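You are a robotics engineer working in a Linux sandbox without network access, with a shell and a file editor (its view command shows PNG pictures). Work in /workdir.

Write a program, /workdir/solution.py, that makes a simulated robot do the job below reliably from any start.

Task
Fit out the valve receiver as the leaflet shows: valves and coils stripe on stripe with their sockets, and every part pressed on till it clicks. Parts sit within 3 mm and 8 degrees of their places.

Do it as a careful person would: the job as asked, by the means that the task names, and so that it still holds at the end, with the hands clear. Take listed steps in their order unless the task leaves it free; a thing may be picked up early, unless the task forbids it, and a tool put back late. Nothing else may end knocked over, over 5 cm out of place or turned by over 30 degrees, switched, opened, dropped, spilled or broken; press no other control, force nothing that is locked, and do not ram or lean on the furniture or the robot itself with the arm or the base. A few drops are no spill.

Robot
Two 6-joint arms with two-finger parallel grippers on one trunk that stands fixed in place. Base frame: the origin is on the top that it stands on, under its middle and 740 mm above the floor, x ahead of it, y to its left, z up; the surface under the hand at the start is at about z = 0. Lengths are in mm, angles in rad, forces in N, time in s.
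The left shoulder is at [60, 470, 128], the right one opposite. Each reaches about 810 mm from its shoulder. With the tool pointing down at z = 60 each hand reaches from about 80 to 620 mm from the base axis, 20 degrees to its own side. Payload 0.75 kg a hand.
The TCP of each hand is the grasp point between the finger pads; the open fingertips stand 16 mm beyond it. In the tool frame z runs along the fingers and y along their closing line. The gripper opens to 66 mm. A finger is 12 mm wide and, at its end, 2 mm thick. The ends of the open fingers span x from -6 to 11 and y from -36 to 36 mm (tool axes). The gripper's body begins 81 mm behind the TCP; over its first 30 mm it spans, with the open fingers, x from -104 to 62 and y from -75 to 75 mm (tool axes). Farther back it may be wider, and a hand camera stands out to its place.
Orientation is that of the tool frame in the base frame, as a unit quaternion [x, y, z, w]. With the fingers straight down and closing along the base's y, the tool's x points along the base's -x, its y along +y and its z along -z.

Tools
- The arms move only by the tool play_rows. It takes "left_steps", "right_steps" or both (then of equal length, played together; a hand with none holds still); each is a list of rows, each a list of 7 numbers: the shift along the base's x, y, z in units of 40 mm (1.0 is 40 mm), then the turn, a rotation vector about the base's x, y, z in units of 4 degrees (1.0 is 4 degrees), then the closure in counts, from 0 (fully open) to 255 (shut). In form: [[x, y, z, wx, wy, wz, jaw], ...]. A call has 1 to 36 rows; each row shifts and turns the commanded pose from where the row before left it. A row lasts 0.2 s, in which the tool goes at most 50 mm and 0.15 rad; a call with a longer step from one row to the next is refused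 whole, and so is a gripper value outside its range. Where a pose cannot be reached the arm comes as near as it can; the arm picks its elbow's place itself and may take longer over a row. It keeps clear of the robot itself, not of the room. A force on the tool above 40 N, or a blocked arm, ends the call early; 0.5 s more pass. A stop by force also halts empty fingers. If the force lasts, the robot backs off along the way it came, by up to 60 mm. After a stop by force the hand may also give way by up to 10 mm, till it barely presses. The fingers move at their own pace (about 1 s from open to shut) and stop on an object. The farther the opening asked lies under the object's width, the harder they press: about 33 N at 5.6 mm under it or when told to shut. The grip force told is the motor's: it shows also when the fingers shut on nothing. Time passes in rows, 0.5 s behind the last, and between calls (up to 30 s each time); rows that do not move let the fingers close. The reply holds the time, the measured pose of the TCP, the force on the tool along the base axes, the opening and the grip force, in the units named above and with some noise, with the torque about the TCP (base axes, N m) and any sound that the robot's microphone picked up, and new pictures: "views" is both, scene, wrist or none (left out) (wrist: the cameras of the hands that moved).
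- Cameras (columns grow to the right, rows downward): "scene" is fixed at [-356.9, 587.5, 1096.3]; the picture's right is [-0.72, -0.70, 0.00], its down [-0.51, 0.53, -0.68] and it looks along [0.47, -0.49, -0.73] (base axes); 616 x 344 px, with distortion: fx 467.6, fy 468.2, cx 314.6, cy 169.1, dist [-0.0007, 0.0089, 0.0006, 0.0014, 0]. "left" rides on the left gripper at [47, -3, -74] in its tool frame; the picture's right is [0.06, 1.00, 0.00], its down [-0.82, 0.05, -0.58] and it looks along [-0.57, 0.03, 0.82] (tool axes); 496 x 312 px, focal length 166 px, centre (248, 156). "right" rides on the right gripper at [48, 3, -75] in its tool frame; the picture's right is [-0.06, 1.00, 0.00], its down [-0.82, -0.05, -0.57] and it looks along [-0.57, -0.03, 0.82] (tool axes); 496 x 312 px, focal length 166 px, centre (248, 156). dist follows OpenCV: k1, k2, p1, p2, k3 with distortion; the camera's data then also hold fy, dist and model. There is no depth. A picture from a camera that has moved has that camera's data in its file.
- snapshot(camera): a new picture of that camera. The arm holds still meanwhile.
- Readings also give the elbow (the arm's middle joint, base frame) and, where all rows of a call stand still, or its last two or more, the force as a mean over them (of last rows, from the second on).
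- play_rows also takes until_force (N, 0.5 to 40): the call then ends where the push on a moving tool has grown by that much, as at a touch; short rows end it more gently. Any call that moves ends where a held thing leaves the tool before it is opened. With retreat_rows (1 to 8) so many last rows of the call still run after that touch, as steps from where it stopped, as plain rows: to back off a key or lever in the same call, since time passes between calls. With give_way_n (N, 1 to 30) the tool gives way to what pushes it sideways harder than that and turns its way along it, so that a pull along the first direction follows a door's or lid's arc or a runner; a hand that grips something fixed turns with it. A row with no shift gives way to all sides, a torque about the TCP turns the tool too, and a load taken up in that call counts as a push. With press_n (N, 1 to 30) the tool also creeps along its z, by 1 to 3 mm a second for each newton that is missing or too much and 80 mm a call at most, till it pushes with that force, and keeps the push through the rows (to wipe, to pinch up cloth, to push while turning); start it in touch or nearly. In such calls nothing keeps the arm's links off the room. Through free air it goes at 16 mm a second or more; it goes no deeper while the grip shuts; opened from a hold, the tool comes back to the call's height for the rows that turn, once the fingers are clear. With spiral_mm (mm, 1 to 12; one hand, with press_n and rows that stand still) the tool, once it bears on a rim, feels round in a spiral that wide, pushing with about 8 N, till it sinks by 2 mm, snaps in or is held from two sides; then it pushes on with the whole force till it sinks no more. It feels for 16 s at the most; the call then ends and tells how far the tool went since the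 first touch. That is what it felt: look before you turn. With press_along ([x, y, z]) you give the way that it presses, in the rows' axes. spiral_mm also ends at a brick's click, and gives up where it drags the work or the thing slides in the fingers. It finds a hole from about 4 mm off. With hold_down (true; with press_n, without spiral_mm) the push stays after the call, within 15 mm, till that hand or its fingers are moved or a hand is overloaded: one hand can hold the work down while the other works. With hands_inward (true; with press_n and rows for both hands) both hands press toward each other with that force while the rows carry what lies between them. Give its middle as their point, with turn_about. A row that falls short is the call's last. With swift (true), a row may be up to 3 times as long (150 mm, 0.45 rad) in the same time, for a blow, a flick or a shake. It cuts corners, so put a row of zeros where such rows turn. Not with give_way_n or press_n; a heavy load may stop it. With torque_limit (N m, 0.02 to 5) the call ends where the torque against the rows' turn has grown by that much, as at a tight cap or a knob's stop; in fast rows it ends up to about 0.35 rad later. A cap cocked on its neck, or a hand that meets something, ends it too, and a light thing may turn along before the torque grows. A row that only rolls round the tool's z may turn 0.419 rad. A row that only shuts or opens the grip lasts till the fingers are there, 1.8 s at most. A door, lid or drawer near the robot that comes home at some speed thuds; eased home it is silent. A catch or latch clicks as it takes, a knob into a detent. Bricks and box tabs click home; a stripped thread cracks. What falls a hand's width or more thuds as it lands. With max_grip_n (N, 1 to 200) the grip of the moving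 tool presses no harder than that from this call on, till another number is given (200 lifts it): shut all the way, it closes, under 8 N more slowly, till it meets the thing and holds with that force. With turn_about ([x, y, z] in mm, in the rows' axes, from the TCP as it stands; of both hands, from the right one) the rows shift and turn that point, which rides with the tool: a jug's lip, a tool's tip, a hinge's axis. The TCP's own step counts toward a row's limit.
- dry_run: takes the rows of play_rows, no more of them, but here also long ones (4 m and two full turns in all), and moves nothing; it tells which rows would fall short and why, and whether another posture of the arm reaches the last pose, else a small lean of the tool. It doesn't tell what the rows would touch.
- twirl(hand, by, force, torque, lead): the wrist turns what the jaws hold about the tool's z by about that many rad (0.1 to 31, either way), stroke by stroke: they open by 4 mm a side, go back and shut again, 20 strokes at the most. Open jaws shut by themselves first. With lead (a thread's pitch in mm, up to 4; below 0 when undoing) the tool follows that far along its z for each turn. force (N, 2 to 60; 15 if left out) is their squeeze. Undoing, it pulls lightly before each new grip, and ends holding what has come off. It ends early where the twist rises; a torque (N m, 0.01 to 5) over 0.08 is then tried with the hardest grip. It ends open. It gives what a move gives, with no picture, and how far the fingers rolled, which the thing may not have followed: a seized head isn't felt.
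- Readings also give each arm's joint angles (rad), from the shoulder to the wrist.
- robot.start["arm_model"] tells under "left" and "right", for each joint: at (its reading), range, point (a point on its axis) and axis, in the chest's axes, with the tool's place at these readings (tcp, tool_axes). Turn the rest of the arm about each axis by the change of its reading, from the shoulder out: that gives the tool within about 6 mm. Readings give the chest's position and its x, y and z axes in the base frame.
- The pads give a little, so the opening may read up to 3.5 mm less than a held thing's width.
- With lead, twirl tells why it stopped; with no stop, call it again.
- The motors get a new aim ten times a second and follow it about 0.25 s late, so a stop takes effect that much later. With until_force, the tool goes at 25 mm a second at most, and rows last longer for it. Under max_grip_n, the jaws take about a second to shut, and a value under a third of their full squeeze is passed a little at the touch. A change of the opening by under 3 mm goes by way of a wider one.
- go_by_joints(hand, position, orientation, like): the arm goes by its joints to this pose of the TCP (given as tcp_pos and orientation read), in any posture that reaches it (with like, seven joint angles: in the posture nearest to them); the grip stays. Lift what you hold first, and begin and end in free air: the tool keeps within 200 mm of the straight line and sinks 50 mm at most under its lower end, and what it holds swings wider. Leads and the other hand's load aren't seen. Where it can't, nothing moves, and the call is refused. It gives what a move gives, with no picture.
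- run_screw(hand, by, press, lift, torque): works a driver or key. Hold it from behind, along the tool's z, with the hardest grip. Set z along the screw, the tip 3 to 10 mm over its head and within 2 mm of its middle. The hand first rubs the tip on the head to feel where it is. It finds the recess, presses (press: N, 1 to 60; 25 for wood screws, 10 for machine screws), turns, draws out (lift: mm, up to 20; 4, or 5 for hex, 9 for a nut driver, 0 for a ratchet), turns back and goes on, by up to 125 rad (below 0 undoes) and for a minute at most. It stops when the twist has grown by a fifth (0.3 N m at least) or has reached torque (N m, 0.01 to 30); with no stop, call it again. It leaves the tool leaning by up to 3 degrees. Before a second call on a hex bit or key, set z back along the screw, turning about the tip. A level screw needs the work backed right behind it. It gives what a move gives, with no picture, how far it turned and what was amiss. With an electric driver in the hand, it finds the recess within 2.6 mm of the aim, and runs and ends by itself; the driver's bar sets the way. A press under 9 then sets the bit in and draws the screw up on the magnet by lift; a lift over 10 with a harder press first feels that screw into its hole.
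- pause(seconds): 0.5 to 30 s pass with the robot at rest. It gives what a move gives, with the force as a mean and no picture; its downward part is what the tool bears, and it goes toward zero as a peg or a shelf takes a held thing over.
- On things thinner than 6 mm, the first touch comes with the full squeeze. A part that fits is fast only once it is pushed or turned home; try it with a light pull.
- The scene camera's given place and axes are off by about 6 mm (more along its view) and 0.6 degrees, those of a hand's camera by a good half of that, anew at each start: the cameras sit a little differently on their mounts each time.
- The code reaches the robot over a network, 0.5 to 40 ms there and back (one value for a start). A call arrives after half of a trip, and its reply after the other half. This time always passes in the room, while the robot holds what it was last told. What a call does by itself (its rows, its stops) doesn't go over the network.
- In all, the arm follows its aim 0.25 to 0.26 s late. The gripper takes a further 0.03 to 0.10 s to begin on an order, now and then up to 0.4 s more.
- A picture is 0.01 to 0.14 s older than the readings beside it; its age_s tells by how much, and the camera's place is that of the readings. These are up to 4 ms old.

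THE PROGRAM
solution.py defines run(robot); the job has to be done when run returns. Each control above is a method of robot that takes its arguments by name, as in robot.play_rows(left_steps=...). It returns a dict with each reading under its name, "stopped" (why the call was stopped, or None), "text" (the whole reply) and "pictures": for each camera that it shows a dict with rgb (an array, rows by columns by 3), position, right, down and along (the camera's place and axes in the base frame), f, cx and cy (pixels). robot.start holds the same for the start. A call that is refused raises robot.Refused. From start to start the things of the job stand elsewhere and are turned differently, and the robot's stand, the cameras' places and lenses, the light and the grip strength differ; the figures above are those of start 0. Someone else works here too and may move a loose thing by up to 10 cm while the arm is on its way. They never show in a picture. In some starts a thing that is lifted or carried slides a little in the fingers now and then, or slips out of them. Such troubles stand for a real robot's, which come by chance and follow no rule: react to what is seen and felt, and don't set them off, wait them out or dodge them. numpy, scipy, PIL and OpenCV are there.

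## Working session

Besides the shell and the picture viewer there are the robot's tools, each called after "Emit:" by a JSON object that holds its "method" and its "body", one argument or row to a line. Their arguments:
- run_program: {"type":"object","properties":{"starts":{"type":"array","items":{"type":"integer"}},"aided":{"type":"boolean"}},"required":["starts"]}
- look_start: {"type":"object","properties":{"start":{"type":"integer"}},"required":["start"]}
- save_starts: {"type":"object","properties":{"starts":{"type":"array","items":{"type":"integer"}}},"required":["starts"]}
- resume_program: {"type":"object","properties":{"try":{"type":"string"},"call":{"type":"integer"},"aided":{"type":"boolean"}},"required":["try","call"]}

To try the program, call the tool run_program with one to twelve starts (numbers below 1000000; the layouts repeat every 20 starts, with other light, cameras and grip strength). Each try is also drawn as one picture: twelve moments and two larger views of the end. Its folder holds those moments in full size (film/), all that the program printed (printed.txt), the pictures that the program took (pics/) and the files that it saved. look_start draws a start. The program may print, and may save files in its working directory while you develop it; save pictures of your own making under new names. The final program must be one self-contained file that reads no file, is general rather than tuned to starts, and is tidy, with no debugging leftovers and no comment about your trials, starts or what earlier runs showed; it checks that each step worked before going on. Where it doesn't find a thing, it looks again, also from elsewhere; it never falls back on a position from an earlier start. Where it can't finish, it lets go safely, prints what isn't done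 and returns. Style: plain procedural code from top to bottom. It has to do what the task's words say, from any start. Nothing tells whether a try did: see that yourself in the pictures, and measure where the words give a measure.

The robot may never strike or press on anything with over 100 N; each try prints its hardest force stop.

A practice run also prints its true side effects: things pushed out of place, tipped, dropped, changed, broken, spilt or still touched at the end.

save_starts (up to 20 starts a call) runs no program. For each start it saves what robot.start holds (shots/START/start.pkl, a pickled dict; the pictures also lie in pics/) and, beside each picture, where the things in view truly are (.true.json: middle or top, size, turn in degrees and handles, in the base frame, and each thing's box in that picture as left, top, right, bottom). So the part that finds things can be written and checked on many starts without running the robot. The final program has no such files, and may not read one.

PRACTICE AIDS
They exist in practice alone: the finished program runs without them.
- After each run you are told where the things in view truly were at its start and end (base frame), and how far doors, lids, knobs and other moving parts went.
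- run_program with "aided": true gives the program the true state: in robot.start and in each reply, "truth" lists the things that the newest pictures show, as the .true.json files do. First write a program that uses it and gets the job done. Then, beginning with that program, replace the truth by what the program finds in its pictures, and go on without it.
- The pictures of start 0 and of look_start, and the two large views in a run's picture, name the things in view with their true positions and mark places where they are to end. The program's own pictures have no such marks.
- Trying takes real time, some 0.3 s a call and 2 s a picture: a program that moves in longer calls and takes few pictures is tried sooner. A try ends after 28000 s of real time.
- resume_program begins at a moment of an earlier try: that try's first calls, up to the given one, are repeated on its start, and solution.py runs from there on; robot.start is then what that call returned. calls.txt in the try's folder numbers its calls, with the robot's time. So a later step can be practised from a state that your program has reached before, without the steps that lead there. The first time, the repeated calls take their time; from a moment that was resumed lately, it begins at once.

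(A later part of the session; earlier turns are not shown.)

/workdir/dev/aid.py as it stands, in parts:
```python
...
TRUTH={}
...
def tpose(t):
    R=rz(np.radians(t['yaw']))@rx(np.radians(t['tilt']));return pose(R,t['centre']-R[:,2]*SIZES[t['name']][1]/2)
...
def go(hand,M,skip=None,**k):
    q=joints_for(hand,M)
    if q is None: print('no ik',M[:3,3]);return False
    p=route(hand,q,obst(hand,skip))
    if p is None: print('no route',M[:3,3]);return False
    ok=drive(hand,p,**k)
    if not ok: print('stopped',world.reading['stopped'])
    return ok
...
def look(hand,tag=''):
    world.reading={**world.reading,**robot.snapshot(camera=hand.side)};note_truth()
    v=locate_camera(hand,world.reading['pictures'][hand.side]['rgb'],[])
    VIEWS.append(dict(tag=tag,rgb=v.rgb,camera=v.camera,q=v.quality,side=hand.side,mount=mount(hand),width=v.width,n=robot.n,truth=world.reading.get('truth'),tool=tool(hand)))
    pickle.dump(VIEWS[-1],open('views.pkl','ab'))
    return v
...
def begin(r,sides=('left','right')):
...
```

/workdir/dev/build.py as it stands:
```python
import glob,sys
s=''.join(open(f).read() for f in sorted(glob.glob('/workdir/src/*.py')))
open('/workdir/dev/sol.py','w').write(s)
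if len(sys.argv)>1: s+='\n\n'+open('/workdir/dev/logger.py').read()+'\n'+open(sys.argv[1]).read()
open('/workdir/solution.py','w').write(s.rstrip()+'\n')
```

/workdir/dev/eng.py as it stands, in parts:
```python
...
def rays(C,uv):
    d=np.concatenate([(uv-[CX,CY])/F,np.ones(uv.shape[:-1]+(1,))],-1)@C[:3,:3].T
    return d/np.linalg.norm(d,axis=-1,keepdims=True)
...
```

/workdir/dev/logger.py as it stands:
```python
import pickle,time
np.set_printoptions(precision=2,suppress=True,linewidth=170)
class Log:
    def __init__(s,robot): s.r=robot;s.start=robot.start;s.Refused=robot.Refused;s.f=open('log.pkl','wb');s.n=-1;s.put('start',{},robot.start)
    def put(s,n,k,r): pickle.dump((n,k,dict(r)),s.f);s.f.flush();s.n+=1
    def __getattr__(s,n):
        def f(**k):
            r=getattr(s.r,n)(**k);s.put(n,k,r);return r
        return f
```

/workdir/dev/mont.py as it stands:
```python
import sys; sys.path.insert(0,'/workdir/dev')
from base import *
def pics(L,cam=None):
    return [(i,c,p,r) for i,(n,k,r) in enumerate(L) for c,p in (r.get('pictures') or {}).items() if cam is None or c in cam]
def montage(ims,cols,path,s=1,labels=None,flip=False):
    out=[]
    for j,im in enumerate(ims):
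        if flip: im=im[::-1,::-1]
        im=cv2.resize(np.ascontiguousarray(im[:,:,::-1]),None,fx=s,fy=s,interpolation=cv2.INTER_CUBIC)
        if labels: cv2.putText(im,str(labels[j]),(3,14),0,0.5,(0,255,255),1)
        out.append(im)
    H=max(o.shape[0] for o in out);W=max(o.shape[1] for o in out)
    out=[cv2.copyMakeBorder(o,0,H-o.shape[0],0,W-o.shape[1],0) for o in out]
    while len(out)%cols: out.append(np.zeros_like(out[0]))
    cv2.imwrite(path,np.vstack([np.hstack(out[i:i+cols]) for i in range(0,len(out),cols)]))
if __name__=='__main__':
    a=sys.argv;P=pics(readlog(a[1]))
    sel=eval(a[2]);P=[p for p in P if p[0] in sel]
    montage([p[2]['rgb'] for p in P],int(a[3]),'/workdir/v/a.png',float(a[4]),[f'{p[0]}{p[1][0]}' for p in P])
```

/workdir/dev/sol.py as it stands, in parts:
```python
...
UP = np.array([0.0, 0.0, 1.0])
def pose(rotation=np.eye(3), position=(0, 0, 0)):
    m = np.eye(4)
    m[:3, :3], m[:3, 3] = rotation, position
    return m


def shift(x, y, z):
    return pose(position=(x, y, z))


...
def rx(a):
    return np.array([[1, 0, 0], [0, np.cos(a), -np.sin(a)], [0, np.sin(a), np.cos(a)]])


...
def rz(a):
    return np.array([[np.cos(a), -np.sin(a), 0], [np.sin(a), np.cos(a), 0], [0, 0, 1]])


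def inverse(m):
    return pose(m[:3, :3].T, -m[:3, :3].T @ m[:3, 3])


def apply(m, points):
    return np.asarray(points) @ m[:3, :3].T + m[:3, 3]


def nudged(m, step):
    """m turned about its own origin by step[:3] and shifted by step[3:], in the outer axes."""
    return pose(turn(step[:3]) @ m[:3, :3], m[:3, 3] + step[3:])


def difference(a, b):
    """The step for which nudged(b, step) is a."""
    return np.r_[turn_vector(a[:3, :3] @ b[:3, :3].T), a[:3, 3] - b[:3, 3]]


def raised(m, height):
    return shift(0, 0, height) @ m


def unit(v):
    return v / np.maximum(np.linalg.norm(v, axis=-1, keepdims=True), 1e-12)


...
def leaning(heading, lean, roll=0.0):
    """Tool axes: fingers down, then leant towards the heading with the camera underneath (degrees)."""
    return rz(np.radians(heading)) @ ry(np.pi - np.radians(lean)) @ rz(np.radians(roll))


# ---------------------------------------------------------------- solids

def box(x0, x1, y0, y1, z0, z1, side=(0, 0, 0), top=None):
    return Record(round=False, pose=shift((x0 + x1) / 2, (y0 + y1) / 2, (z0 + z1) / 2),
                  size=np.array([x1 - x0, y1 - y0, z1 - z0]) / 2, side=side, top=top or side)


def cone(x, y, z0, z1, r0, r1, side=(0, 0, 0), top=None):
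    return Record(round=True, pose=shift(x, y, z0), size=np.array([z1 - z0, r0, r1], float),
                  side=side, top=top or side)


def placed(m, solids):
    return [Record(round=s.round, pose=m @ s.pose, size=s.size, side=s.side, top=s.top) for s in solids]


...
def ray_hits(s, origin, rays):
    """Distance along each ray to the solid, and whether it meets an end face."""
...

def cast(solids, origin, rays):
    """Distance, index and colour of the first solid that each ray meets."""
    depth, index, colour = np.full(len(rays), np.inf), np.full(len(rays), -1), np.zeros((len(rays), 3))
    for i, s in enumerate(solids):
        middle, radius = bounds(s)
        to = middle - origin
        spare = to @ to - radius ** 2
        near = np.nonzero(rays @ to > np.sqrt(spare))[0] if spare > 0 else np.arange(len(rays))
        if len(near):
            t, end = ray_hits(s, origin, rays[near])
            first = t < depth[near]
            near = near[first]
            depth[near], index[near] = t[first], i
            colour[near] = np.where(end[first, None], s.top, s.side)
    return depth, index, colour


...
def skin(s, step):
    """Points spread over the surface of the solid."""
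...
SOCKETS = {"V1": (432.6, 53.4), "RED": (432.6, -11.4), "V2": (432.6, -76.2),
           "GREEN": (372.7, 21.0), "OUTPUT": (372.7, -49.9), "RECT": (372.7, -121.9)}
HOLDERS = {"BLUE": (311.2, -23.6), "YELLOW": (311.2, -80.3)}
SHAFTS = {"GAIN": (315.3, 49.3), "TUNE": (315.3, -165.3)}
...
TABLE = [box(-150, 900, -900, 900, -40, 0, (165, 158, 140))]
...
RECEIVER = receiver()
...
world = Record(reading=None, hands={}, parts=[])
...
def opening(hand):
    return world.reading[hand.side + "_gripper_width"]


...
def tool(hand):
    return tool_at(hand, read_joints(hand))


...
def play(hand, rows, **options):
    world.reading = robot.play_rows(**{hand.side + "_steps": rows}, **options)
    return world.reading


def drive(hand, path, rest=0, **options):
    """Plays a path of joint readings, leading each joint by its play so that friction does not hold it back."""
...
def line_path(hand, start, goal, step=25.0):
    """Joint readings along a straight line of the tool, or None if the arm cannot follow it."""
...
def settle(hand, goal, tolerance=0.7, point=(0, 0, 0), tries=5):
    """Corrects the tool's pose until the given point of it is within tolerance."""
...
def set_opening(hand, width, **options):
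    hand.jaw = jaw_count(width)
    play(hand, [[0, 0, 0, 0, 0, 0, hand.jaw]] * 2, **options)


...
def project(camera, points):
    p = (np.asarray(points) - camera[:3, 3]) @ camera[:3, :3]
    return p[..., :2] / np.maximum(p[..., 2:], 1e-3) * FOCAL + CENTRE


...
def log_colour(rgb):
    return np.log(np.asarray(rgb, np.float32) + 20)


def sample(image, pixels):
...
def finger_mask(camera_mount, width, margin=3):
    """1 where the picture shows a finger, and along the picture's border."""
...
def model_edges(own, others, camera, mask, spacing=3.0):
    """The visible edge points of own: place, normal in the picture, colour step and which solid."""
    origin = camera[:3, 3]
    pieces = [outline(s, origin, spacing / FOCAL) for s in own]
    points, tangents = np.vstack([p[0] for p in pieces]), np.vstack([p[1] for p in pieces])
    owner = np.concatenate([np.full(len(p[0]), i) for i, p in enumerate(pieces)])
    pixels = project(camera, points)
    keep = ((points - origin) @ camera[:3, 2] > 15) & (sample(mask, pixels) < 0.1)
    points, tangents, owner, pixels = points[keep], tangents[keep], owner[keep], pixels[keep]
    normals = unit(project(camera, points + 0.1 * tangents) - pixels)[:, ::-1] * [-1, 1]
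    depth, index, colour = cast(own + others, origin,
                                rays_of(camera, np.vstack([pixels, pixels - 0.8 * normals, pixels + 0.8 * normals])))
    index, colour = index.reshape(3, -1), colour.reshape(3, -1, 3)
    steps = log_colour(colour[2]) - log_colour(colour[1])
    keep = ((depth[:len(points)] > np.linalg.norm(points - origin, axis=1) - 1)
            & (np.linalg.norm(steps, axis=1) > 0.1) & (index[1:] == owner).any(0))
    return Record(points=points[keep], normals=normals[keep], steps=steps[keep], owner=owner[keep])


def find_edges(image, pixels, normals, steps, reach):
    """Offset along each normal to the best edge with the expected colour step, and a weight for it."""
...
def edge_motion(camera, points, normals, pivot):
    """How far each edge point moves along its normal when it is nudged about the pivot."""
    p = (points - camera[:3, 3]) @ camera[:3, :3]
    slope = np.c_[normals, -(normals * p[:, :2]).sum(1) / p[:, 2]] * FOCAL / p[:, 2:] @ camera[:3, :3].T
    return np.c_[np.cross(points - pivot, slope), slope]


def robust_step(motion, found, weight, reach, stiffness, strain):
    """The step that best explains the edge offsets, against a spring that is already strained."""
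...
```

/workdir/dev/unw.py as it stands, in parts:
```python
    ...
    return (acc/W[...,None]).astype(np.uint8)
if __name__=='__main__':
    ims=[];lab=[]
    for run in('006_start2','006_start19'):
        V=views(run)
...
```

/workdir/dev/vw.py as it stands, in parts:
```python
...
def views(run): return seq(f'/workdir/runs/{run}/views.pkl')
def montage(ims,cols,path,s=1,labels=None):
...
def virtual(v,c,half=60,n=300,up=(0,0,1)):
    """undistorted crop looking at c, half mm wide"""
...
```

View /workdir/v/a.png

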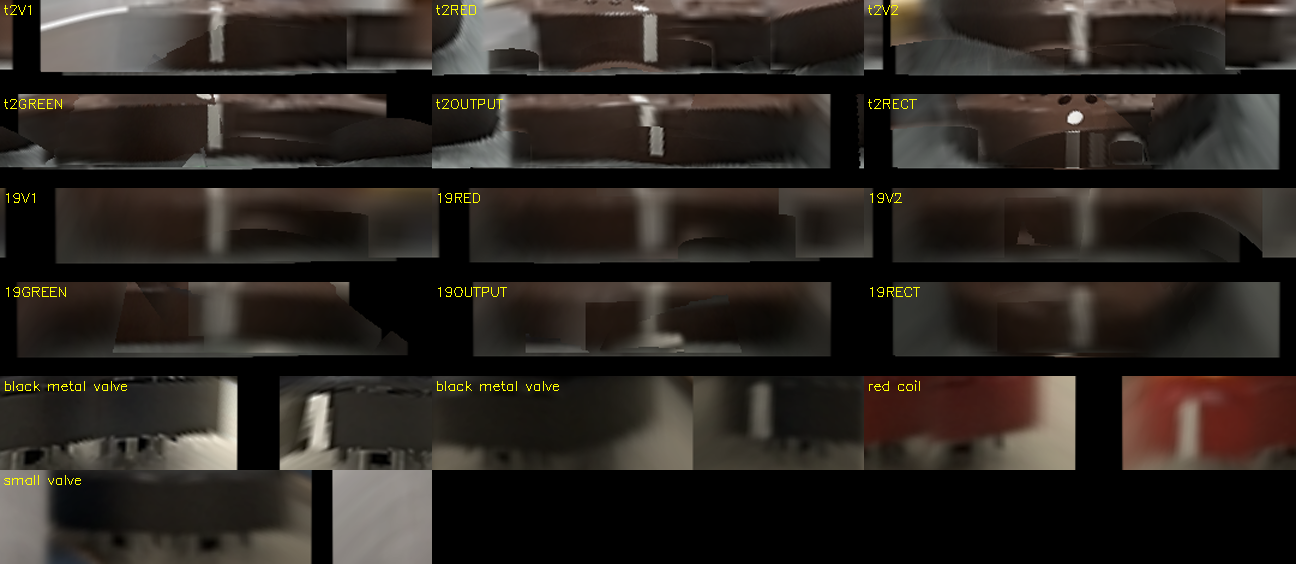

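```bash
cd /workdir
cat >> dev/aid.py <<'E'
def said():
    t=world.reading['text'].split('\n');keys=('time','left_','right_','chest','left joints','right joints')
    return [x for x in t if not x.startswith(keys)]
def latest(name,near=None):
    c=[t for t in world.reading.get('truth',[]) or [] if t['name']==name]
    if not c: return None
    t=min(c,key=lambda t:0 if near is None else np.linalg.norm(np.array(t['centre'])-near));return dict(t,centre=np.array(t['centre']))
def st(hand,name,tag,near=None):
    F=world.reading[hand.side+'_ft_force'];s=said();look(hand,tag);t=latest(name,near)
    print(tag,'t',world.reading['time'],'tcp',tool(hand)[:3,3].round(1),'F',F,'w',opening(hand),t and (t['centre'].tolist(),t['yaw'],t['tilt']),s,flush=True);return t
def line(hand,M,step=25,**k):
    p=line_path(hand,tool(hand),M,step)
    if p is None: print('no line');return False
    return drive(hand,p,**k)
def still(hand,n,**k): return play(hand,[[0]*6+[hand.jaw]]*n,**k)
E
cat > dev/exp3.py <<'E'
exec(open('/workdir/dev/aid.py').read())
def run(r):
    L,R=begin(r,('right',));hand=R;name='black metal valve'
    t=[t for t in TRUTH.values() if t['name']==name][0];P=tpose(t)
    goal=pose(rz(-np.pi/2),(*SOCKETS['RECT'],62))
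    G=inverse(goal)@pose(leaning(30,25),(*SOCKETS['RECT'],62+62))
    M=P@G
    go(hand,M@shift(0,0,-50));line(hand,M);print('settle',settle(hand,M,1.5,tries=3));st(hand,name,'pre')
    set_opening(hand,0);st(hand,name,'shut')
    line(hand,raised(M,70));t=st(hand,name,'lifted')
    go(hand,raised(goal,50)@G,skip=TRUTH[[k for k in TRUTH if k[0]==name][0]]);t=st(hand,name,'above')
    for dx,dy,dyaw in((0,0,0),(3,0,0),(0,0,8),(0,0,15),(0,-5,0),(0,0,30)):
        print('--- variant',dx,dy,dyaw)
        if t['tilt']>20: break
        Pn=pose(rz(np.radians(t['yaw'])),t['centre']-UP*42);grip=inverse(tool(hand))@Pn
        T=shift(dx,dy,18)@goal@pose(rz(np.radians(dyaw)))@inverse(grip)
        line(hand,T);m=settle(hand,T,1.2,grip[:3,3],4);st(hand,name,'hover %.1f'%m)
        still(hand,3,press_n=20,spiral_mm=5,press_along=[0,0,-1]);st(hand,name,'spiral')
        still(hand,8,press_n=28,press_along=[0,0,-1]);st(hand,name,'press')
        for k in range(3):
            play(hand,[[0,0,.1,0,0,0,hand.jaw]]*4);t=st(hand,name,'pull')
        if t['centre'][2]<112: print('stuck');break
    set_opening(hand,50);line(hand,tool(hand)@shift(0,0,-60));st(hand,name,'end')
E
python3 dev/build.py dev/exp3.py
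```

```text
(no output)
```

Emit:
{"method": "run_program", "body": {
  "starts": [2],
  "aided": true
}}

```text
start 2: the program ran to its end; ended at 67 s after 50 calls; force stops 0; side effects: none; picture: runs/009_start2/film.png
truly, at the start (base frame, mm): small valve middle [305.0, 188.0, 24.0], turned 71.0 degrees; small valve middle [227.0, 119.0, 24.0], turned 104.0 degrees; tall valve middle [512.0, -55.0, 30.0], turned 97.0 degrees; black metal valve middle [176.0, -136.0, 42.0], turned -115.0 degrees; red coil middle [236.0, -180.0, 24.0], turned -88.0 degrees; green coil middle [420.0, -402.0, 16.0], turned 15.0 degrees; blue crystal middle [247.0, -80.0, 14.0], turned -46.0 degrees; screening can middle [472.0, 191.0, 56.0], turned -90.0 degrees; fluted knob middle [230.0, 54.0, 20.0], turned 1.0 degrees; screening can middle [406.0, 127.0, 56.0], turned 66.0 degrees; fluted knob middle [197.0, 221.0, 15.0], turned 13.0 degrees; receiver chassis middle [374.0, -64.0, 65.0], turned -90.0 degrees; blue work board middle [374.0, -64.0, 13.0], turned -90.0 degrees; receiver leaflet middle [656.0, -56.0, 133.0], turned -89.0 degrees; orange t-shirt middle [278.0, 398.0, 51.0], its own corners (two of the hem, then the upper outer ends) [[279.0, 484.0, 1.0], [250.0, 446.0, 2.0], [187.0, 320.0, 1.0], [207.0, 464.0, 1.0]], the middle of its top edge [241.0, 344.0, 77.0], 11% lying open; folded blue t-shirt middle [582.0, 387.0, 29.0], turned -89.0 degrees
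truly, at the end (base frame, mm): small valve middle [305.0, 188.0, 24.0], turned 71.0 degrees; small valve middle [227.0, 119.0, 24.0], turned 104.0 degrees; tall valve middle [512.0, -55.0, 30.0], turned 97.0 degrees; black metal valve middle [384.0, -105.0, 108.0], turned -85.0 degrees; red coil middle [236.0, -180.0, 24.0], turned -88.0 degrees; green coil middle [420.0, -402.0, 16.0], turned 15.0 degrees; blue crystal middle [247.0, -80.0, 14.0], turned -46.0 degrees; yellow crystal middle [535.0, -301.0, 20.0], turned 95.0 degrees; screening can middle [472.0, 191.0, 56.0], turned -90.0 degrees; fluted knob middle [230.0, 54.0, 20.0], turned 1.0 degrees; screening can middle [406.0, 127.0, 56.0], turned 66.0 degrees; fluted knob middle [197.0, 221.0, 15.0], turned 14.0 degrees; receiver chassis middle [374.0, -64.0, 65.0], turned -90.0 degrees; blue work board middle [374.0, -64.0, 13.0], turned -90.0 degrees; orange t-shirt middle [278.0, 398.0, 51.0], its own corners (two of the hem, then the upper outer ends) [[279.0, 484.0, 1.0], [250.0, 446.0, 2.0], [187.0, 320.0, 1.0], [207.0, 464.0, 1.0]], the middle of its top edge [241.0, 344.0, 77.0], 11% lying open; receiver leaflet middle [656.0, -56.0, 133.0], turned -89.0 degrees
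settle 1.4233225916261958
pre t 20.5 tcp [ 176.6 -135.6   62.1] F [-1.0, 2.0, 3.1] w 65.7 ([176.0, -136.0, 42.0], -115.0, 0) []
shut t 22.1 tcp [ 177.3 -135.7   60.7] F [1.1, 0.4, 2.4] w 23.5 ([176.0, -134.0, 42.0], -115.0, 1) []
lifted t 23.2 tcp [ 173.2 -132.5  135.6] F [0.1, 0.6, -4.5] w 23.5 ([172.0, -131.0, 117.0], -114.0, 1) []
above t 25.0 tcp [ 371.7 -121.3  166.8] F [-4.6, -3.2, -1.0] w 23.5 ([369.0, -120.0, 149.0], -89.0, 2) []
--- variant 0 0 0
hover 0.9 t 26.7 tcp [ 374.9 -123.8  139.6] F [0.4, -0.2, 2.6] w 23.5 ([373.0, -122.0, 122.0], -90.0, 2) []
spiral t 44.0 tcp [ 374.3 -125.3  130.8] F [5.2, 6.8, 9.3] w 23.7 ([372.0, -124.0, 117.0], -90.0, 2) ['the right tool went since the first touch: [-2.0, -2.7, -4.0]']
press t 46.2 tcp [ 380.7 -122.8  129.1] F [1.2, 2.5, 26.5] w 23.7 ([380.0, -120.0, 116.0], -90.0, 12) []
pull t 47.5 tcp [ 378.8 -125.8  129.4] F [1.3, 3.5, 12.4] w 23.5 ([377.0, -123.0, 117.0], -91.0, 12) []
pull t 48.8 tcp [ 373.7 -132.   129.1] F [-1.8, -1.4, 2.3] w 23.5 ([372.0, -130.0, 116.0], -91.0, 15) []
pull t 50.2 tcp [ 372.  -134.5  133.9] F [-1.4, -2.2, -4.2] w 23.5 ([370.0, -133.0, 121.0], -91.0, 16) []
--- variant 3 0 0
hover 0.9 t 52.4 tcp [ 377.5 -122.9  135.5] F [-3.4, -3.9, -1.2] w 23.3 ([375.0, -122.0, 123.0], -90.0, 16) []
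spiral t 58.3 tcp [ 381.3 -113.4  122.7] F [-1.3, -1.8, -1.9] w 23.3 ([379.0, -112.0, 110.0], -87.0, 24) ['the right tool went since the first touch: [0.8, 4.4, -5.9]', 'stopped in row 3 (right hand): it sank and bears again, or is held from two sides; the commanded pose is now the measured one']
press t 60.4 tcp [ 392.9 -106.7  112.9] F [4.4, 4.2, 21.6] w 23.6 ([391.0, -105.0, 104.0], -80.0, 48) []
pull t 61.8 tcp [ 391.7 -108.5  114. ] F [7.2, 4.8, 6.8] w 23.6 ([390.0, -107.0, 106.0], -82.0, 45) []
pull t 63.1 tcp [ 389.6 -110.2  117. ] F [8.5, 7.9, 0.5] w 23.6 ([387.0, -109.0, 108.0], -84.0, 38) []
pull t 64.5 tcp [ 384.5 -112.7  121.9] F [5.1, 5.6, -2.9] w 23.6 ([380.0, -113.0, 111.0], -86.0, 26) []
stuck
end t 66.9 tcp [ 359.8 -127.8  185.2] F [0.7, -0.1, -3.4] w 50.3 ([384.0, -105.0, 108.0], -85.0, 38) []
```

```bash
cd /workdir; python3 - <<'E'
import sys;sys.path.insert(0,'/workdir/dev')
from vw import *
V=views('009_start2')
S=V[4:11]
montage([v['rgb'][:,100:400] for v in S[:4]]+[virtual(v,(372.7,-121.9,80),35,300)[0] for v in V[7:11]],4,'v/a.png',1.25,[f"{v['tag']} {v['q']:.2f}" for v in S[:4]+V[7:11]])
E
```

```text
(no output)
```

View /workdir/v/a.png

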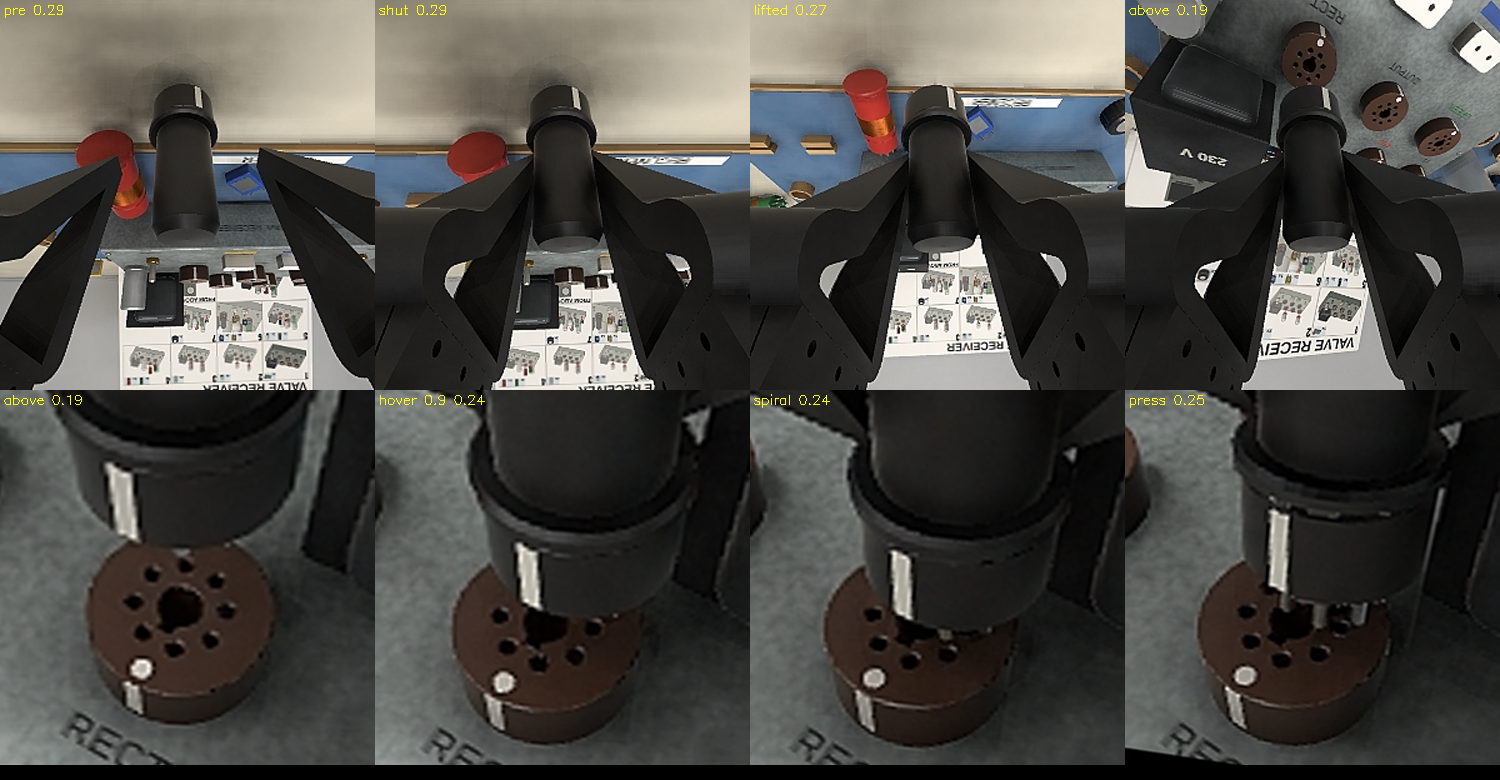

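```bash
cd /workdir; cat > dev/prof.py <<'E'
import sys;sys.path.insert(0,'/workdir/dev')
from vw import *
from sol import *
def tr(v):
    c=v['tag'][1];return min([t for t in v['truth'] if t['name']==v['tag'][0]],key=lambda t:np.linalg.norm(np.array(t['centre'])-c))
def side(v,t,S=6):
    L=t['size'][2];R=rz(np.radians(t['yaw']))@rx(np.radians(t['tilt']));ax=R[:,2];foot=np.array(t['centre'])-ax*L/2
    to=v['camera'][:3,3]-t['centre'];u=unit(np.cross(ax,to))
    z=np.arange(L+6,-6,-1/S);x=np.arange(-26,26,1/S)
    im=cv2.remap(v['rgb'],project(v['camera'],foot+z[:,None,None]*ax+x[None,:,None]*u).astype(np.float32),None,cv2.INTER_CUBIC)
    im=(255*(im/255.)**.7).astype(np.uint8)
    for k in range(0,int(L)+5,10):
        y=int((L+6-k)*S);cv2.line(im,(0,y),(18,y),(255,255,0),1);cv2.putText(im,str(k),(20,y+4),0,.35,(255,255,0))
    for k in range(-20,21,10): cv2.line(im,(int((26+k)*S),0),(int((26+k)*S),10),(255,255,0),1)
    print(t['name'],t['size'],t['tilt'],'view elev',np.degrees(np.arcsin(unit(to)@ax)).round(),'dist',np.linalg.norm(to).round())
    return im
if __name__=='__main__':
    V=views('006_start2');W=views('006_start19')
    montage([side(v,tr(v)) for v in(V[11],V[26],V[30],V[32],W[32])],5,'/workdir/v/a.png')
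E
python3 dev/prof.py
```

```text
small valve [30.0, 30.0, 82.0] 92 view elev -0.0 dist 142.0
tall valve [42.0, 45.0, 112.0] 84 view elev 7.0 dist 141.0
black metal valve [32.0, 32.0, 84.0] 0 view elev 27.0 dist 149.0
red coil [33.0, 33.0, 80.0] 91 view elev -2.0 dist 141.0
green coil [33.0, 33.0, 80.0] 89 view elev 9.0 dist 142.0
```

View /workdir/v/a.png

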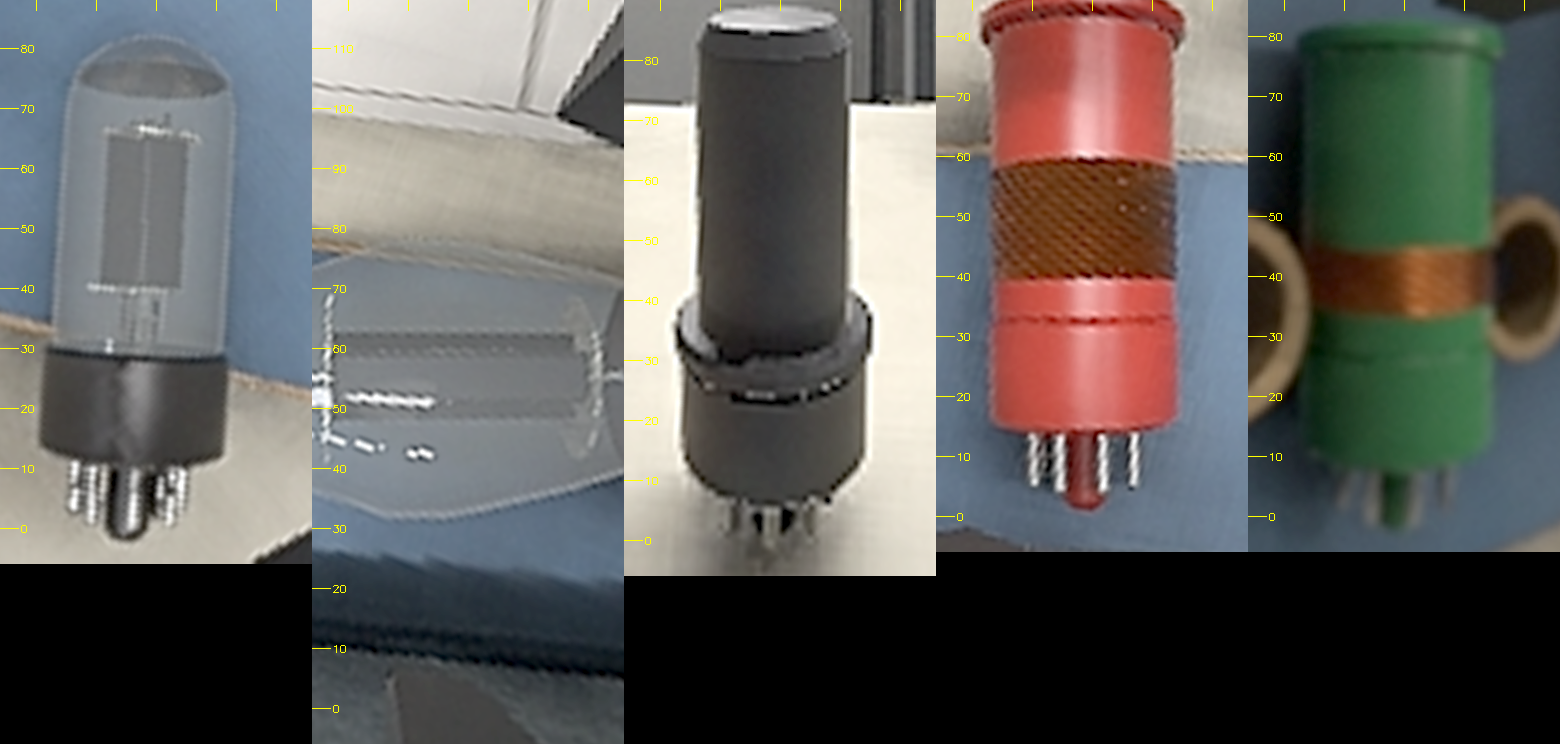

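```bash
cd /workdir; python3 - <<'E'
import sys;sys.path.insert(0,'/workdir/dev')
from prof import *
V=views('006_start2');W=views('006_start19')
a=tr(V[26]);a=dict(a,yaw=a['yaw']+90)
b=tr(W[22]);b=dict(b,yaw=b['yaw']+90)
ims=[side(V[26],a),side(V[28],a),side(W[22],b),side(W[14],tr(W[14]))]
sm=[side(V[24],tr(V[24])),side(V[36],tr(V[36])),side(V[40],tr(V[40]))]
ims.append(np.vstack(sm))
montage(ims,5,'/workdir/v/a.png')
E
```

```text
tall valve [42.0, 45.0, 112.0] 84 view elev 9.0 dist 141.0
tall valve [42.0, 45.0, 112.0] 84 view elev -25.0 dist 162.0
tall valve [42.0, 45.0, 112.0] 84 view elev 6.0 dist 146.0
screening can [42.0, 42.0, 93.0] 89 view elev 6.0 dist 168.0
fluted knob [30.0, 30.0, 21.0] 20 view elev 46.0 dist 127.0
blue crystal [21.0, 10.0, 39.0] 90 view elev 3.0 dist 129.0
yellow crystal [21.0, 10.0, 39.0] 2 view elev 23.0 dist 132.0
```

View /workdir/v/a.png

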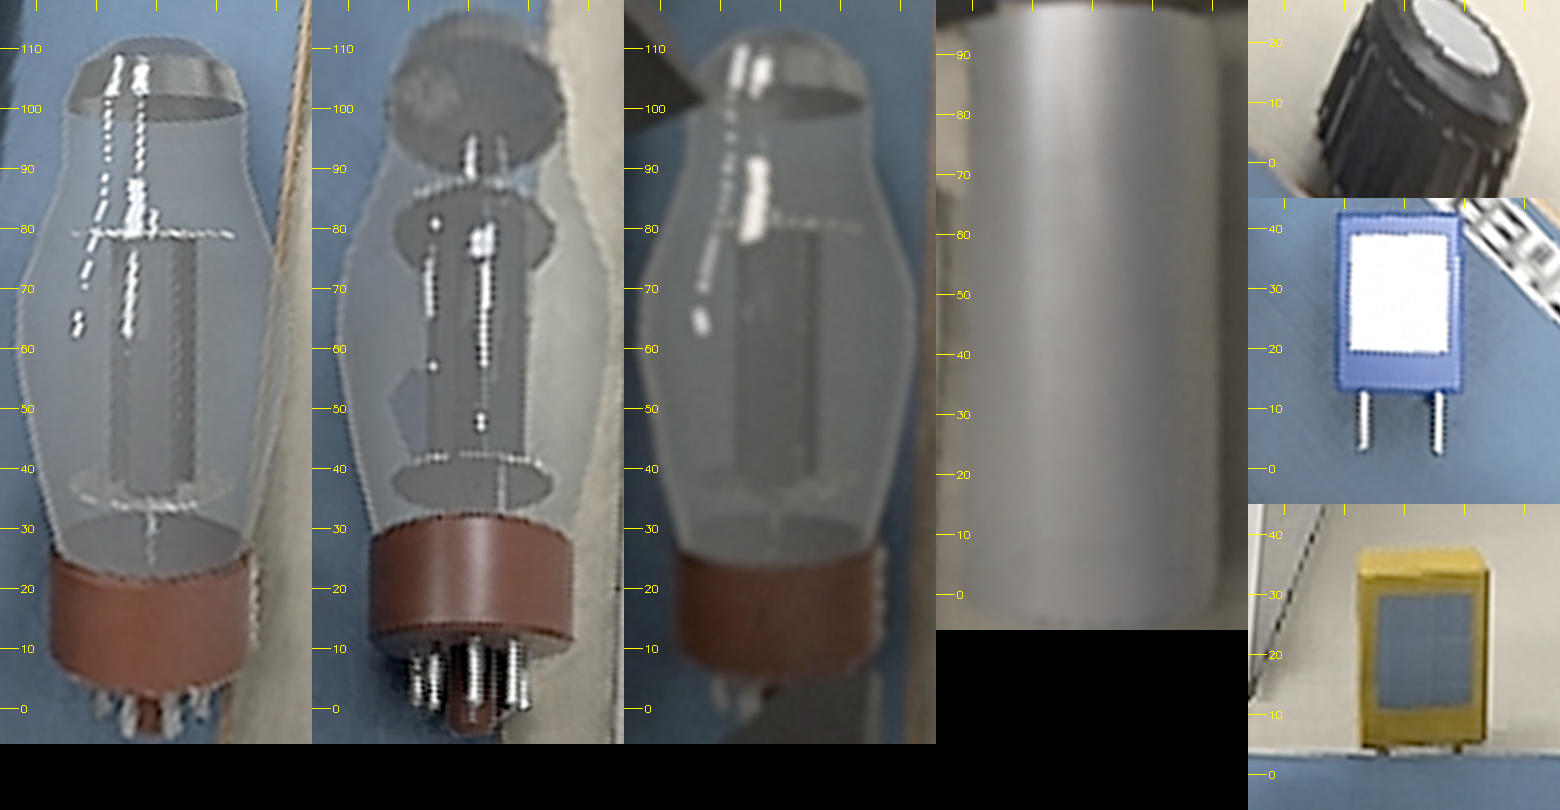

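```bash
cd /workdir; python3 - <<'E'
s=open('src/10_geometry.py').read()
s=s.replace('''size=np.array([x1 - x0, y1 - y0, z1 - z0]) / 2, side=side, top=top or side)''','''size=np.array([x1 - x0, y1 - y0, z1 - z0]) / 2, side=side, top=top or side)''')
s=s.replace('''def cast(solids, origin, rays):
    """Distance, index and colour of the first solid that each ray meets."""
    depth, index, colour = np.full(len(rays), np.inf), np.full(len(rays), -1), np.zeros((len(rays), 3))
''','''def cast(solids, origin, rays):
    """Distance, index and colour of the first opaque solid that each ray meets; glass before it tints the colour."""
    depth, index, colour = np.full(len(rays), np.inf), np.full(len(rays), -1), np.full((len(rays), 3), 110.0)
    glass = depth.copy()
''')
s=s.replace('''        if len(near):
            t, end = ray_hits(s, origin, rays[near])
''','''        if len(near) and s.side is GLASS:
            glass[near] = np.minimum(glass[near], ray_hits(s, origin, rays[near])[0])
        elif len(near):
            t, end = ray_hits(s, origin, rays[near])
''')
s=s.replace('''s.top, s.side)
    return depth, index, colour''','''s.top, s.side)
    return depth, index, colour + 0.4 * (glass < depth)[:, None] * (GLASS - colour)''')
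s=s.replace('''# ---------------------------------------------------------------- solids
''','''# ---------------------------------------------------------------- solids

GLASS = (115, 120, 118)

''')
open('src/10_geometry.py','w').write(s)
s=open('src/40_cameras.py').read()
s=s.replace('''    keep = ((depth[:len(points)] > np.linalg.norm(points - origin, axis=1) - 1)
            & (np.linalg.norm(steps, axis=1) > 0.1) & (index[1:] == owner).any(0))''','''    clear = np.array([s.side is GLASS for s in own])[owner]
    keep = ((depth[:len(points)] > np.linalg.norm(points - origin, axis=1) - 1)
            & (np.linalg.norm(steps, axis=1) > 0.1) & np.where(clear, index[1] == index[2], (index[1:] == owner).any(0)))''')
open('src/40_cameras.py','w').write(s)
s=open('src/20_things.py').read()
s=s.rstrip()+'''


# ---------------------------------------------------------------- the parts: foot at the origin, stripe towards -y

BLACK, STEEL, WHITE, COPPER = (32, 31, 30), (140, 140, 138), (200, 200, 190), (125, 62, 22)


def lathe(profile, side, top=None):
    return [cone(0, 0, z0, z1, r0, r1, side, top) for (z0, r0), (z1, r1) in zip(profile, profile[1:]) if z1 > z0]


def octal_base(radius, top, colour):
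    pins = [cone(8.7 * np.cos(a), 8.7 * np.sin(a), 2, 13, 1.1, 1.1, (105, 105, 103))
            for a in np.radians(np.arange(22.5, 360, 45))]
    return lathe([(13, radius), (top, radius)], colour) + lathe([(0.5, 3.8), (13, 3.8)], colour) + pins


def new_kind(name, solids, hull, stripe=None):
    length = max(apply(s.pose, [0, 0, s.size[0] if s.round else s.size[2]])[2] for s in hull)
    return Record(name=name, solids=solids, hull=hull, length=length, stripe=stripe,
                  points=np.vstack([skin(s, 12) for s in hull]))


def small_valve():
    bulb = [(30, 14), (70, 14), (74, 12.8)]
    solids = (octal_base(15, 30, BLACK) + lathe(bulb, GLASS) + lathe([(40, 6), (66, 6)], (45, 45, 47))
              + lathe([(74, 12.8), (79, 9), (82, 3.5)], (75, 77, 78)))
    return new_kind("small valve", solids, lathe([(0, 10), (13, 10), (13, 15), (72, 14), (82, 7)], BLACK), 15)


def tall_valve():
    bulb = [(31, 15.5), (66, 22.5), (78, 20), (90, 15), (102, 14.5)]
    solids = (octal_base(16.5, 31, (95, 48, 36)) + lathe(bulb, GLASS) + lathe([(38, 6.5), (80, 6.5)], (45, 45, 47))
              + lathe([(102, 14.5), (109, 10.5), (112, 5)], (85, 87, 88)))
    hull = lathe([(0, 10), (13, 10), (13, 16.5), (33, 16.5)] + bulb[1:] + [(112, 8)], BLACK)
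    return new_kind("tall valve", solids, hull, 16.5)


def metal_valve():
    body = [(30, 16), (33.5, 16), (33.5, 12.5), (81, 12.5), (84, 10.5)]
    return new_kind("black metal valve", octal_base(15, 30, BLACK) + lathe(body, BLACK),
                    lathe([(0, 10), (13, 10), (13, 15), (30, 15)] + body, BLACK), 15)


def coil(name, colour, winding):
    solids = (octal_base(15, 30, colour) + lathe([(30, 14.6), (77, 14.6), (77, 16.5), (80, 16.5)], colour)
              + lathe([(z, 15) for z in winding], COPPER))
    return new_kind(name, solids, lathe([(0, 10), (13, 10), (13, 15), (77, 15), (77, 16.5), (80, 16.5)], BLACK), 15)


def crystal(name, colour):
    solids = [box(-10.5, 10.5, -5, 5, 9, 39, colour), box(-8, 8, -5.1, 5.1, 15.5, 35.5, (165, 165, 165))]
    solids += [cone(x, 0, 0, 9, 0.9, 0.9, (165, 165, 160)) for x in (-6.2, 6.2)]
    return new_kind(name, solids, [solids[0], box(-7, 7, -2, 2, 0, 9)])


def can():
    solids = lathe([(0, 21), (91.5, 21), (93, 19.5)], (125, 125, 125))
    return new_kind("screening can", solids, solids)


def knob():
    body = lathe([(0, 15), (17, 14.7), (21, 12.3)], BLACK)
    return new_kind("fluted knob", body + lathe([(21, 8.5), (21.2, 8.5)], STEEL), body)


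KINDS = {kind.name: kind for kind in (
    small_valve(), can(), coil("green coil", (30, 95, 48), (36, 46)), coil("red coil", (160, 42, 38), (38, 56)),
    metal_valve(), tall_valve(), crystal("yellow crystal", (165, 128, 35)), crystal("blue crystal", (35, 52, 120)),
    knob())}


'''
open('src/20_things.py','w').write(s)
open('src/45_fitting.py','w').write('''# ---------------------------------------------------------------- fitting parts to pictures

def stripe_solid(kind):
    return box(-1.7, 1.7, -kind.stripe - 0.4, -kind.stripe + 1, 14.5, 28.5, WHITE)


def fit_solids(solids, start, views, others, stiffness, reaches, in_hand=False):
    """Lays the solids' edges on those of the views. Returns their pose, the share of edges found, and its weight."""
    m = start
    for reach in reaches:
        motions, offsets, weights = [], [], []
        for view in views:
            frame = view.camera @ inverse(view.mount) if in_hand else np.eye(4)
            edges = model_edges(placed(frame @ m, solids), others, view.camera, view.mask, 2.0)
            found, weight = find_edges(view.image, project(view.camera, edges.points), edges.normals, edges.steps,
                                       reach)
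            motions.append(edge_motion(inverse(frame) @ view.camera, apply(inverse(frame), edges.points),
                                       edges.normals, m[:3, 3]))
            offsets.append(found)
            weights.append(weight)
        step, trust, information = robust_step(np.vstack(motions), np.concatenate(offsets), np.concatenate(weights),
                                               reach, stiffness, difference(m, start))
        m = nudged(m, step)
    return m, trust.sum() / (len(trust) + 10), information


''')
E
cat >> dev/vw.py <<'E'
def mkview(v):
    from sol import Record,log_colour,finger_mask
    return Record(rgb=v['rgb'],image=log_colour(v['rgb']),camera=v['camera'],mount=v['mount'],mask=finger_mask(v['mount'],v['width']),width=v['width'])
def draw(view,sets,centre,half=50,S=4,gamma=.75):
    """crop about the projected centre with model edges"""
    from sol import model_edges,project
    c=np.rint(project(view.camera,np.array(centre,float)));x0,y0=c-half
    A=np.array([[S,0,-x0*S],[0,S,-y0*S]],float);im=cv2.warpAffine(view.rgb,A,(2*half*S,2*half*S),flags=cv2.INTER_CUBIC)
    im=(255*(im/255.)**gamma).astype(np.uint8)
    for own,others,col in sets:
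        e=model_edges(own,others,view.camera,view.mask,2.5)
        for p in project(view.camera,e.points): cv2.circle(im,tuple(int(round(t)) for t in A[:,:2]@p+A[:,2]),1,col,-1)
    return im
E
python3 dev/build.py; python3 - <<'E'
import sys;sys.path.insert(0,'/workdir/dev')
from vw import *
from sol import *
np.set_printoptions(precision=2,suppress=True,linewidth=170)
V=views('009_start2');K=KINDS['black metal valve'];ims=[]
for v in V[7:11]:
    t=[t for t in v['truth'] if t['name']==K.name][0];w=mkview(v)
    P=pose(rz(np.radians(t['yaw'])),np.array(t['centre'])-UP*42);own=K.solids+[stripe_solid(K)]
    c0=w.camera
    m,q,I=fit_solids(RECEIVER,np.eye(4),[w],placed(P,K.hull)+TABLE,np.diag([1e3]*3+[.001]*3),(5,4,3,2,1.5))
    w.camera=inverse(m)@w.camera
    P2,q2,I=fit_solids(own,P,[w],RECEIVER+TABLE,np.diag([30]*3+[.01]*3),(8,6,4,3,2,1.5))
    print(v['tag'],'cam corr',difference(w.camera,c0)*[57,57,57,1,1,1],round(q,2),'| foot-socket',P2[:3,3]-[372.7,-121.9,74],'tilt',P2[:2,2]*57.3,'yaw',np.degrees(np.arctan2(P2[1,0],P2[0,0])).round(1),'centre',apply(P2,[0,0,42]),t['centre'],round(q2,2))
    ims.append(draw(w,[(RECEIVER,placed(P2,K.solids)+TABLE,(0,255,0)),(placed(P2,own),RECEIVER+TABLE,(255,255,0))],P2[:3,3]+UP*15,48))
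montage(ims,4,'v/a.png')
E
```

```text
above cam corr [-0.23 -0.04  0.08 -2.66  2.45 -0.82] 0.39 | foot-socket [-6.74  0.26 34.47] tilt [-0.15  0.91] yaw -89.0 centre [ 365.85 -120.98  150.46] [369.0, -120.0, 149.0] 0.51
hover 0.9 cam corr [-0.06 -0.05  0.13  0.76  2.34 -0.57] 0.35 | foot-socket [-0.04 -1.79  7.63] tilt [-0.42  0.51] yaw -89.6 centre [ 372.36 -123.32  123.63] [373.0, -122.0, 122.0] 0.46
spiral cam corr [-0.16 -0.07  0.15  0.81  2.44 -1.  ] 0.35 | foot-socket [-0.75 -2.05  2.28] tilt [ 0.38 -0.63] yaw -90.7 centre [ 372.22 -124.41  118.28] [372.0, -124.0, 117.0] 0.43
press cam corr [-0.14  0.06  0.21  0.98  1.93 -0.65] 0.34 | foot-socket [ 1.18 -1.3   1.86] tilt [4.53 1.11] yaw -89.7 centre [ 377.21 -122.39  117.72] [380.0, -120.0, 116.0] 0.37
```

View /workdir/v/a.png

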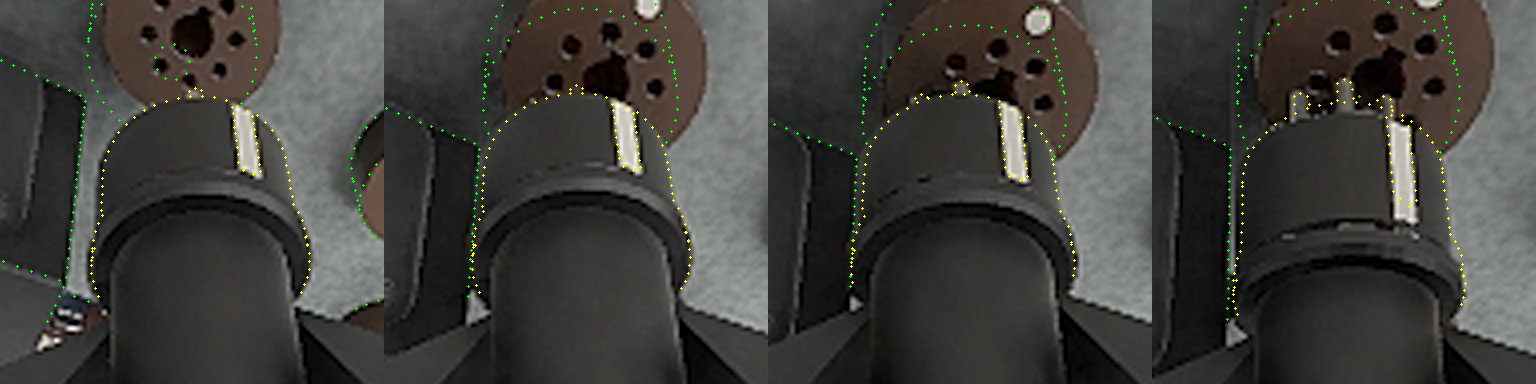

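```bash
cd /workdir; cat > dev/top.py <<'E'
import sys;sys.path.insert(0,'/workdir/dev')
from vw import *
from sol import *
def top(v,x,y,z,half=24,S=5):
    g=(np.arange(2*half*S)+.5)/S-half
    P=np.stack([x-g[:,None]+0*g,y-g[None]+0*g[:,None],np.full((len(g),)*2,z)],-1)
    im=cv2.remap(v['rgb'],project(v['camera'],P).astype(np.float32),None,cv2.INTER_CUBIC);im=(255*(im/255.)**.7).astype(np.uint8)
    c=half*S;cv2.line(im,(c-6,c),(c+6,c),(0,255,0));cv2.line(im,(c,c-6),(c,c+6),(0,255,0));return im
if __name__=='__main__':
    V=[v for r in('006_start2',) for v in views(r) if v['q']>.28];ims=[];lab=[]
    for k,(x,y),z in [(k,p,74) for k,p in SOCKETS.items()]+[(k,p,71.3) for k,p in HOLDERS.items()]+[(k,p,63.3) for k,p in SHAFTS.items()]:
        p=np.array([x,y,z]);sc=[]
        for v in V:
            to=v['camera'][:3,3]-p;px=project(v['camera'],p+np.array([[15,0,0],[-15,0,0],[0,15,0],[0,-15,0]]))
            sc.append(unit(to)[2]**2/np.linalg.norm(to)*(sample(finger_mask(v['mount'],v['width']),px).max()<.1))
        for i in np.argsort(sc)[::-1][:2]:
            im=top(V[i],x,y,z,24,4)
            if z==74: cv2.circle(im,(96,96),70,(0,255,0))
            ims.append(im);lab.append(k)
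    montage(ims,8,'/workdir/v/a.png',1,lab)
E
python3 dev/top.py; cat dev/ba.py | head -40
```

```text
import sys; sys.path.insert(0,'dev')
from fix import *
import eng
from mont import *
views,masks,_=pickle.load(open('dev/cal2.pkl','rb'))
keys=list(G);CN=14
def allpts(S,o): return np.vstack([outline(s,o,3,CN)[0] for s in S[1:]])
ex=np.zeros(3)
for it,w in enumerate((4,4,3,3,3,3,2,2,2,2)):
    S=fixture(G);Sk=[]
    for k in keys:
        g=dict(G);g[k]+=.01;Sk.append(fixture(g))
    ch=[[i for i in range(1,len(S)) if not(np.array_equal(S[i][1],s[i][1]) and np.array_equal(S[i][2],s[i][2]))] for s in Sk]
    n=len(keys)+3;Hs=np.eye(n)*1.0;Hs[-3:,-3:]*=1e9;bs=np.zeros(n);st=[];qs=[]
    for v in views:
        C=v['C'];o=C[:3,3];P,nn,c,ids,who=edges(S[1:],S[:1],C,masks[v['s'],v['h']],3,CN)
        O=[outline(s,o,3,CN)[0] for s in S[1:]];off0=np.r_[0,np.cumsum([len(x) for x in O])]
        uv=project(C,P);off,q=search(logim(v['rgb']),uv,nn,c,w,w*.7);Jc=-jac(C,P,nn,o);g=-Jc[:,3:]
        Jg=np.zeros((len(P),n))
        for j,s in enumerate(Sk):
            for i in ch[j]:
                m=who==i-1
                if m.any(): Jg[m,j]=(((outline(s[i],o,3,CN)[0]-O[i-1])[ids[m]-off0[i-1]])/.01*g[m]).sum(1)
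        Jg[:,-3:-1]=nn;Jg[:,-1]=((uv-[eng.CX,eng.CY])*nn).sum(1)/eng.F
        wt=q/(1+(off/(w*.3))**2)**2;qs.append(wt.mean())
        A=Jc.T@(Jc*wt[:,None])+np.eye(6)*1e-3;B=Jc.T@(Jg*wt[:,None]);a=Jc.T@(wt*off)
        Hs+=Jg.T@(Jg*wt[:,None])-B.T@np.linalg.solve(A,B);bs+=Jg.T@(wt*off)-B.T@np.linalg.solve(A,a);st.append((A,B,a))
    x=np.linalg.solve(Hs,bs)
    for k,d in zip(keys,x): G[k]+=d
    
    for v,(A,B,a) in zip(views,st):
        y=np.linalg.solve(A,a-B@x);C=v['C'];v['C']=T(cv2.Rodrigues(y[:3])[0]@C[:3,:3],C[:3,3]+y[3:])
    print(w,np.mean(qs).round(3),np.abs(x).max().round(2),eng.CX,eng.CY,eng.F)
print({k:round(float(v),1) for k,v in G.items()})
S=fixture(G)
for v,q in zip(views,qs): v['q']=q
pickle.dump((views,masks,G),open('dev/cal3.pkl','wb'))
```

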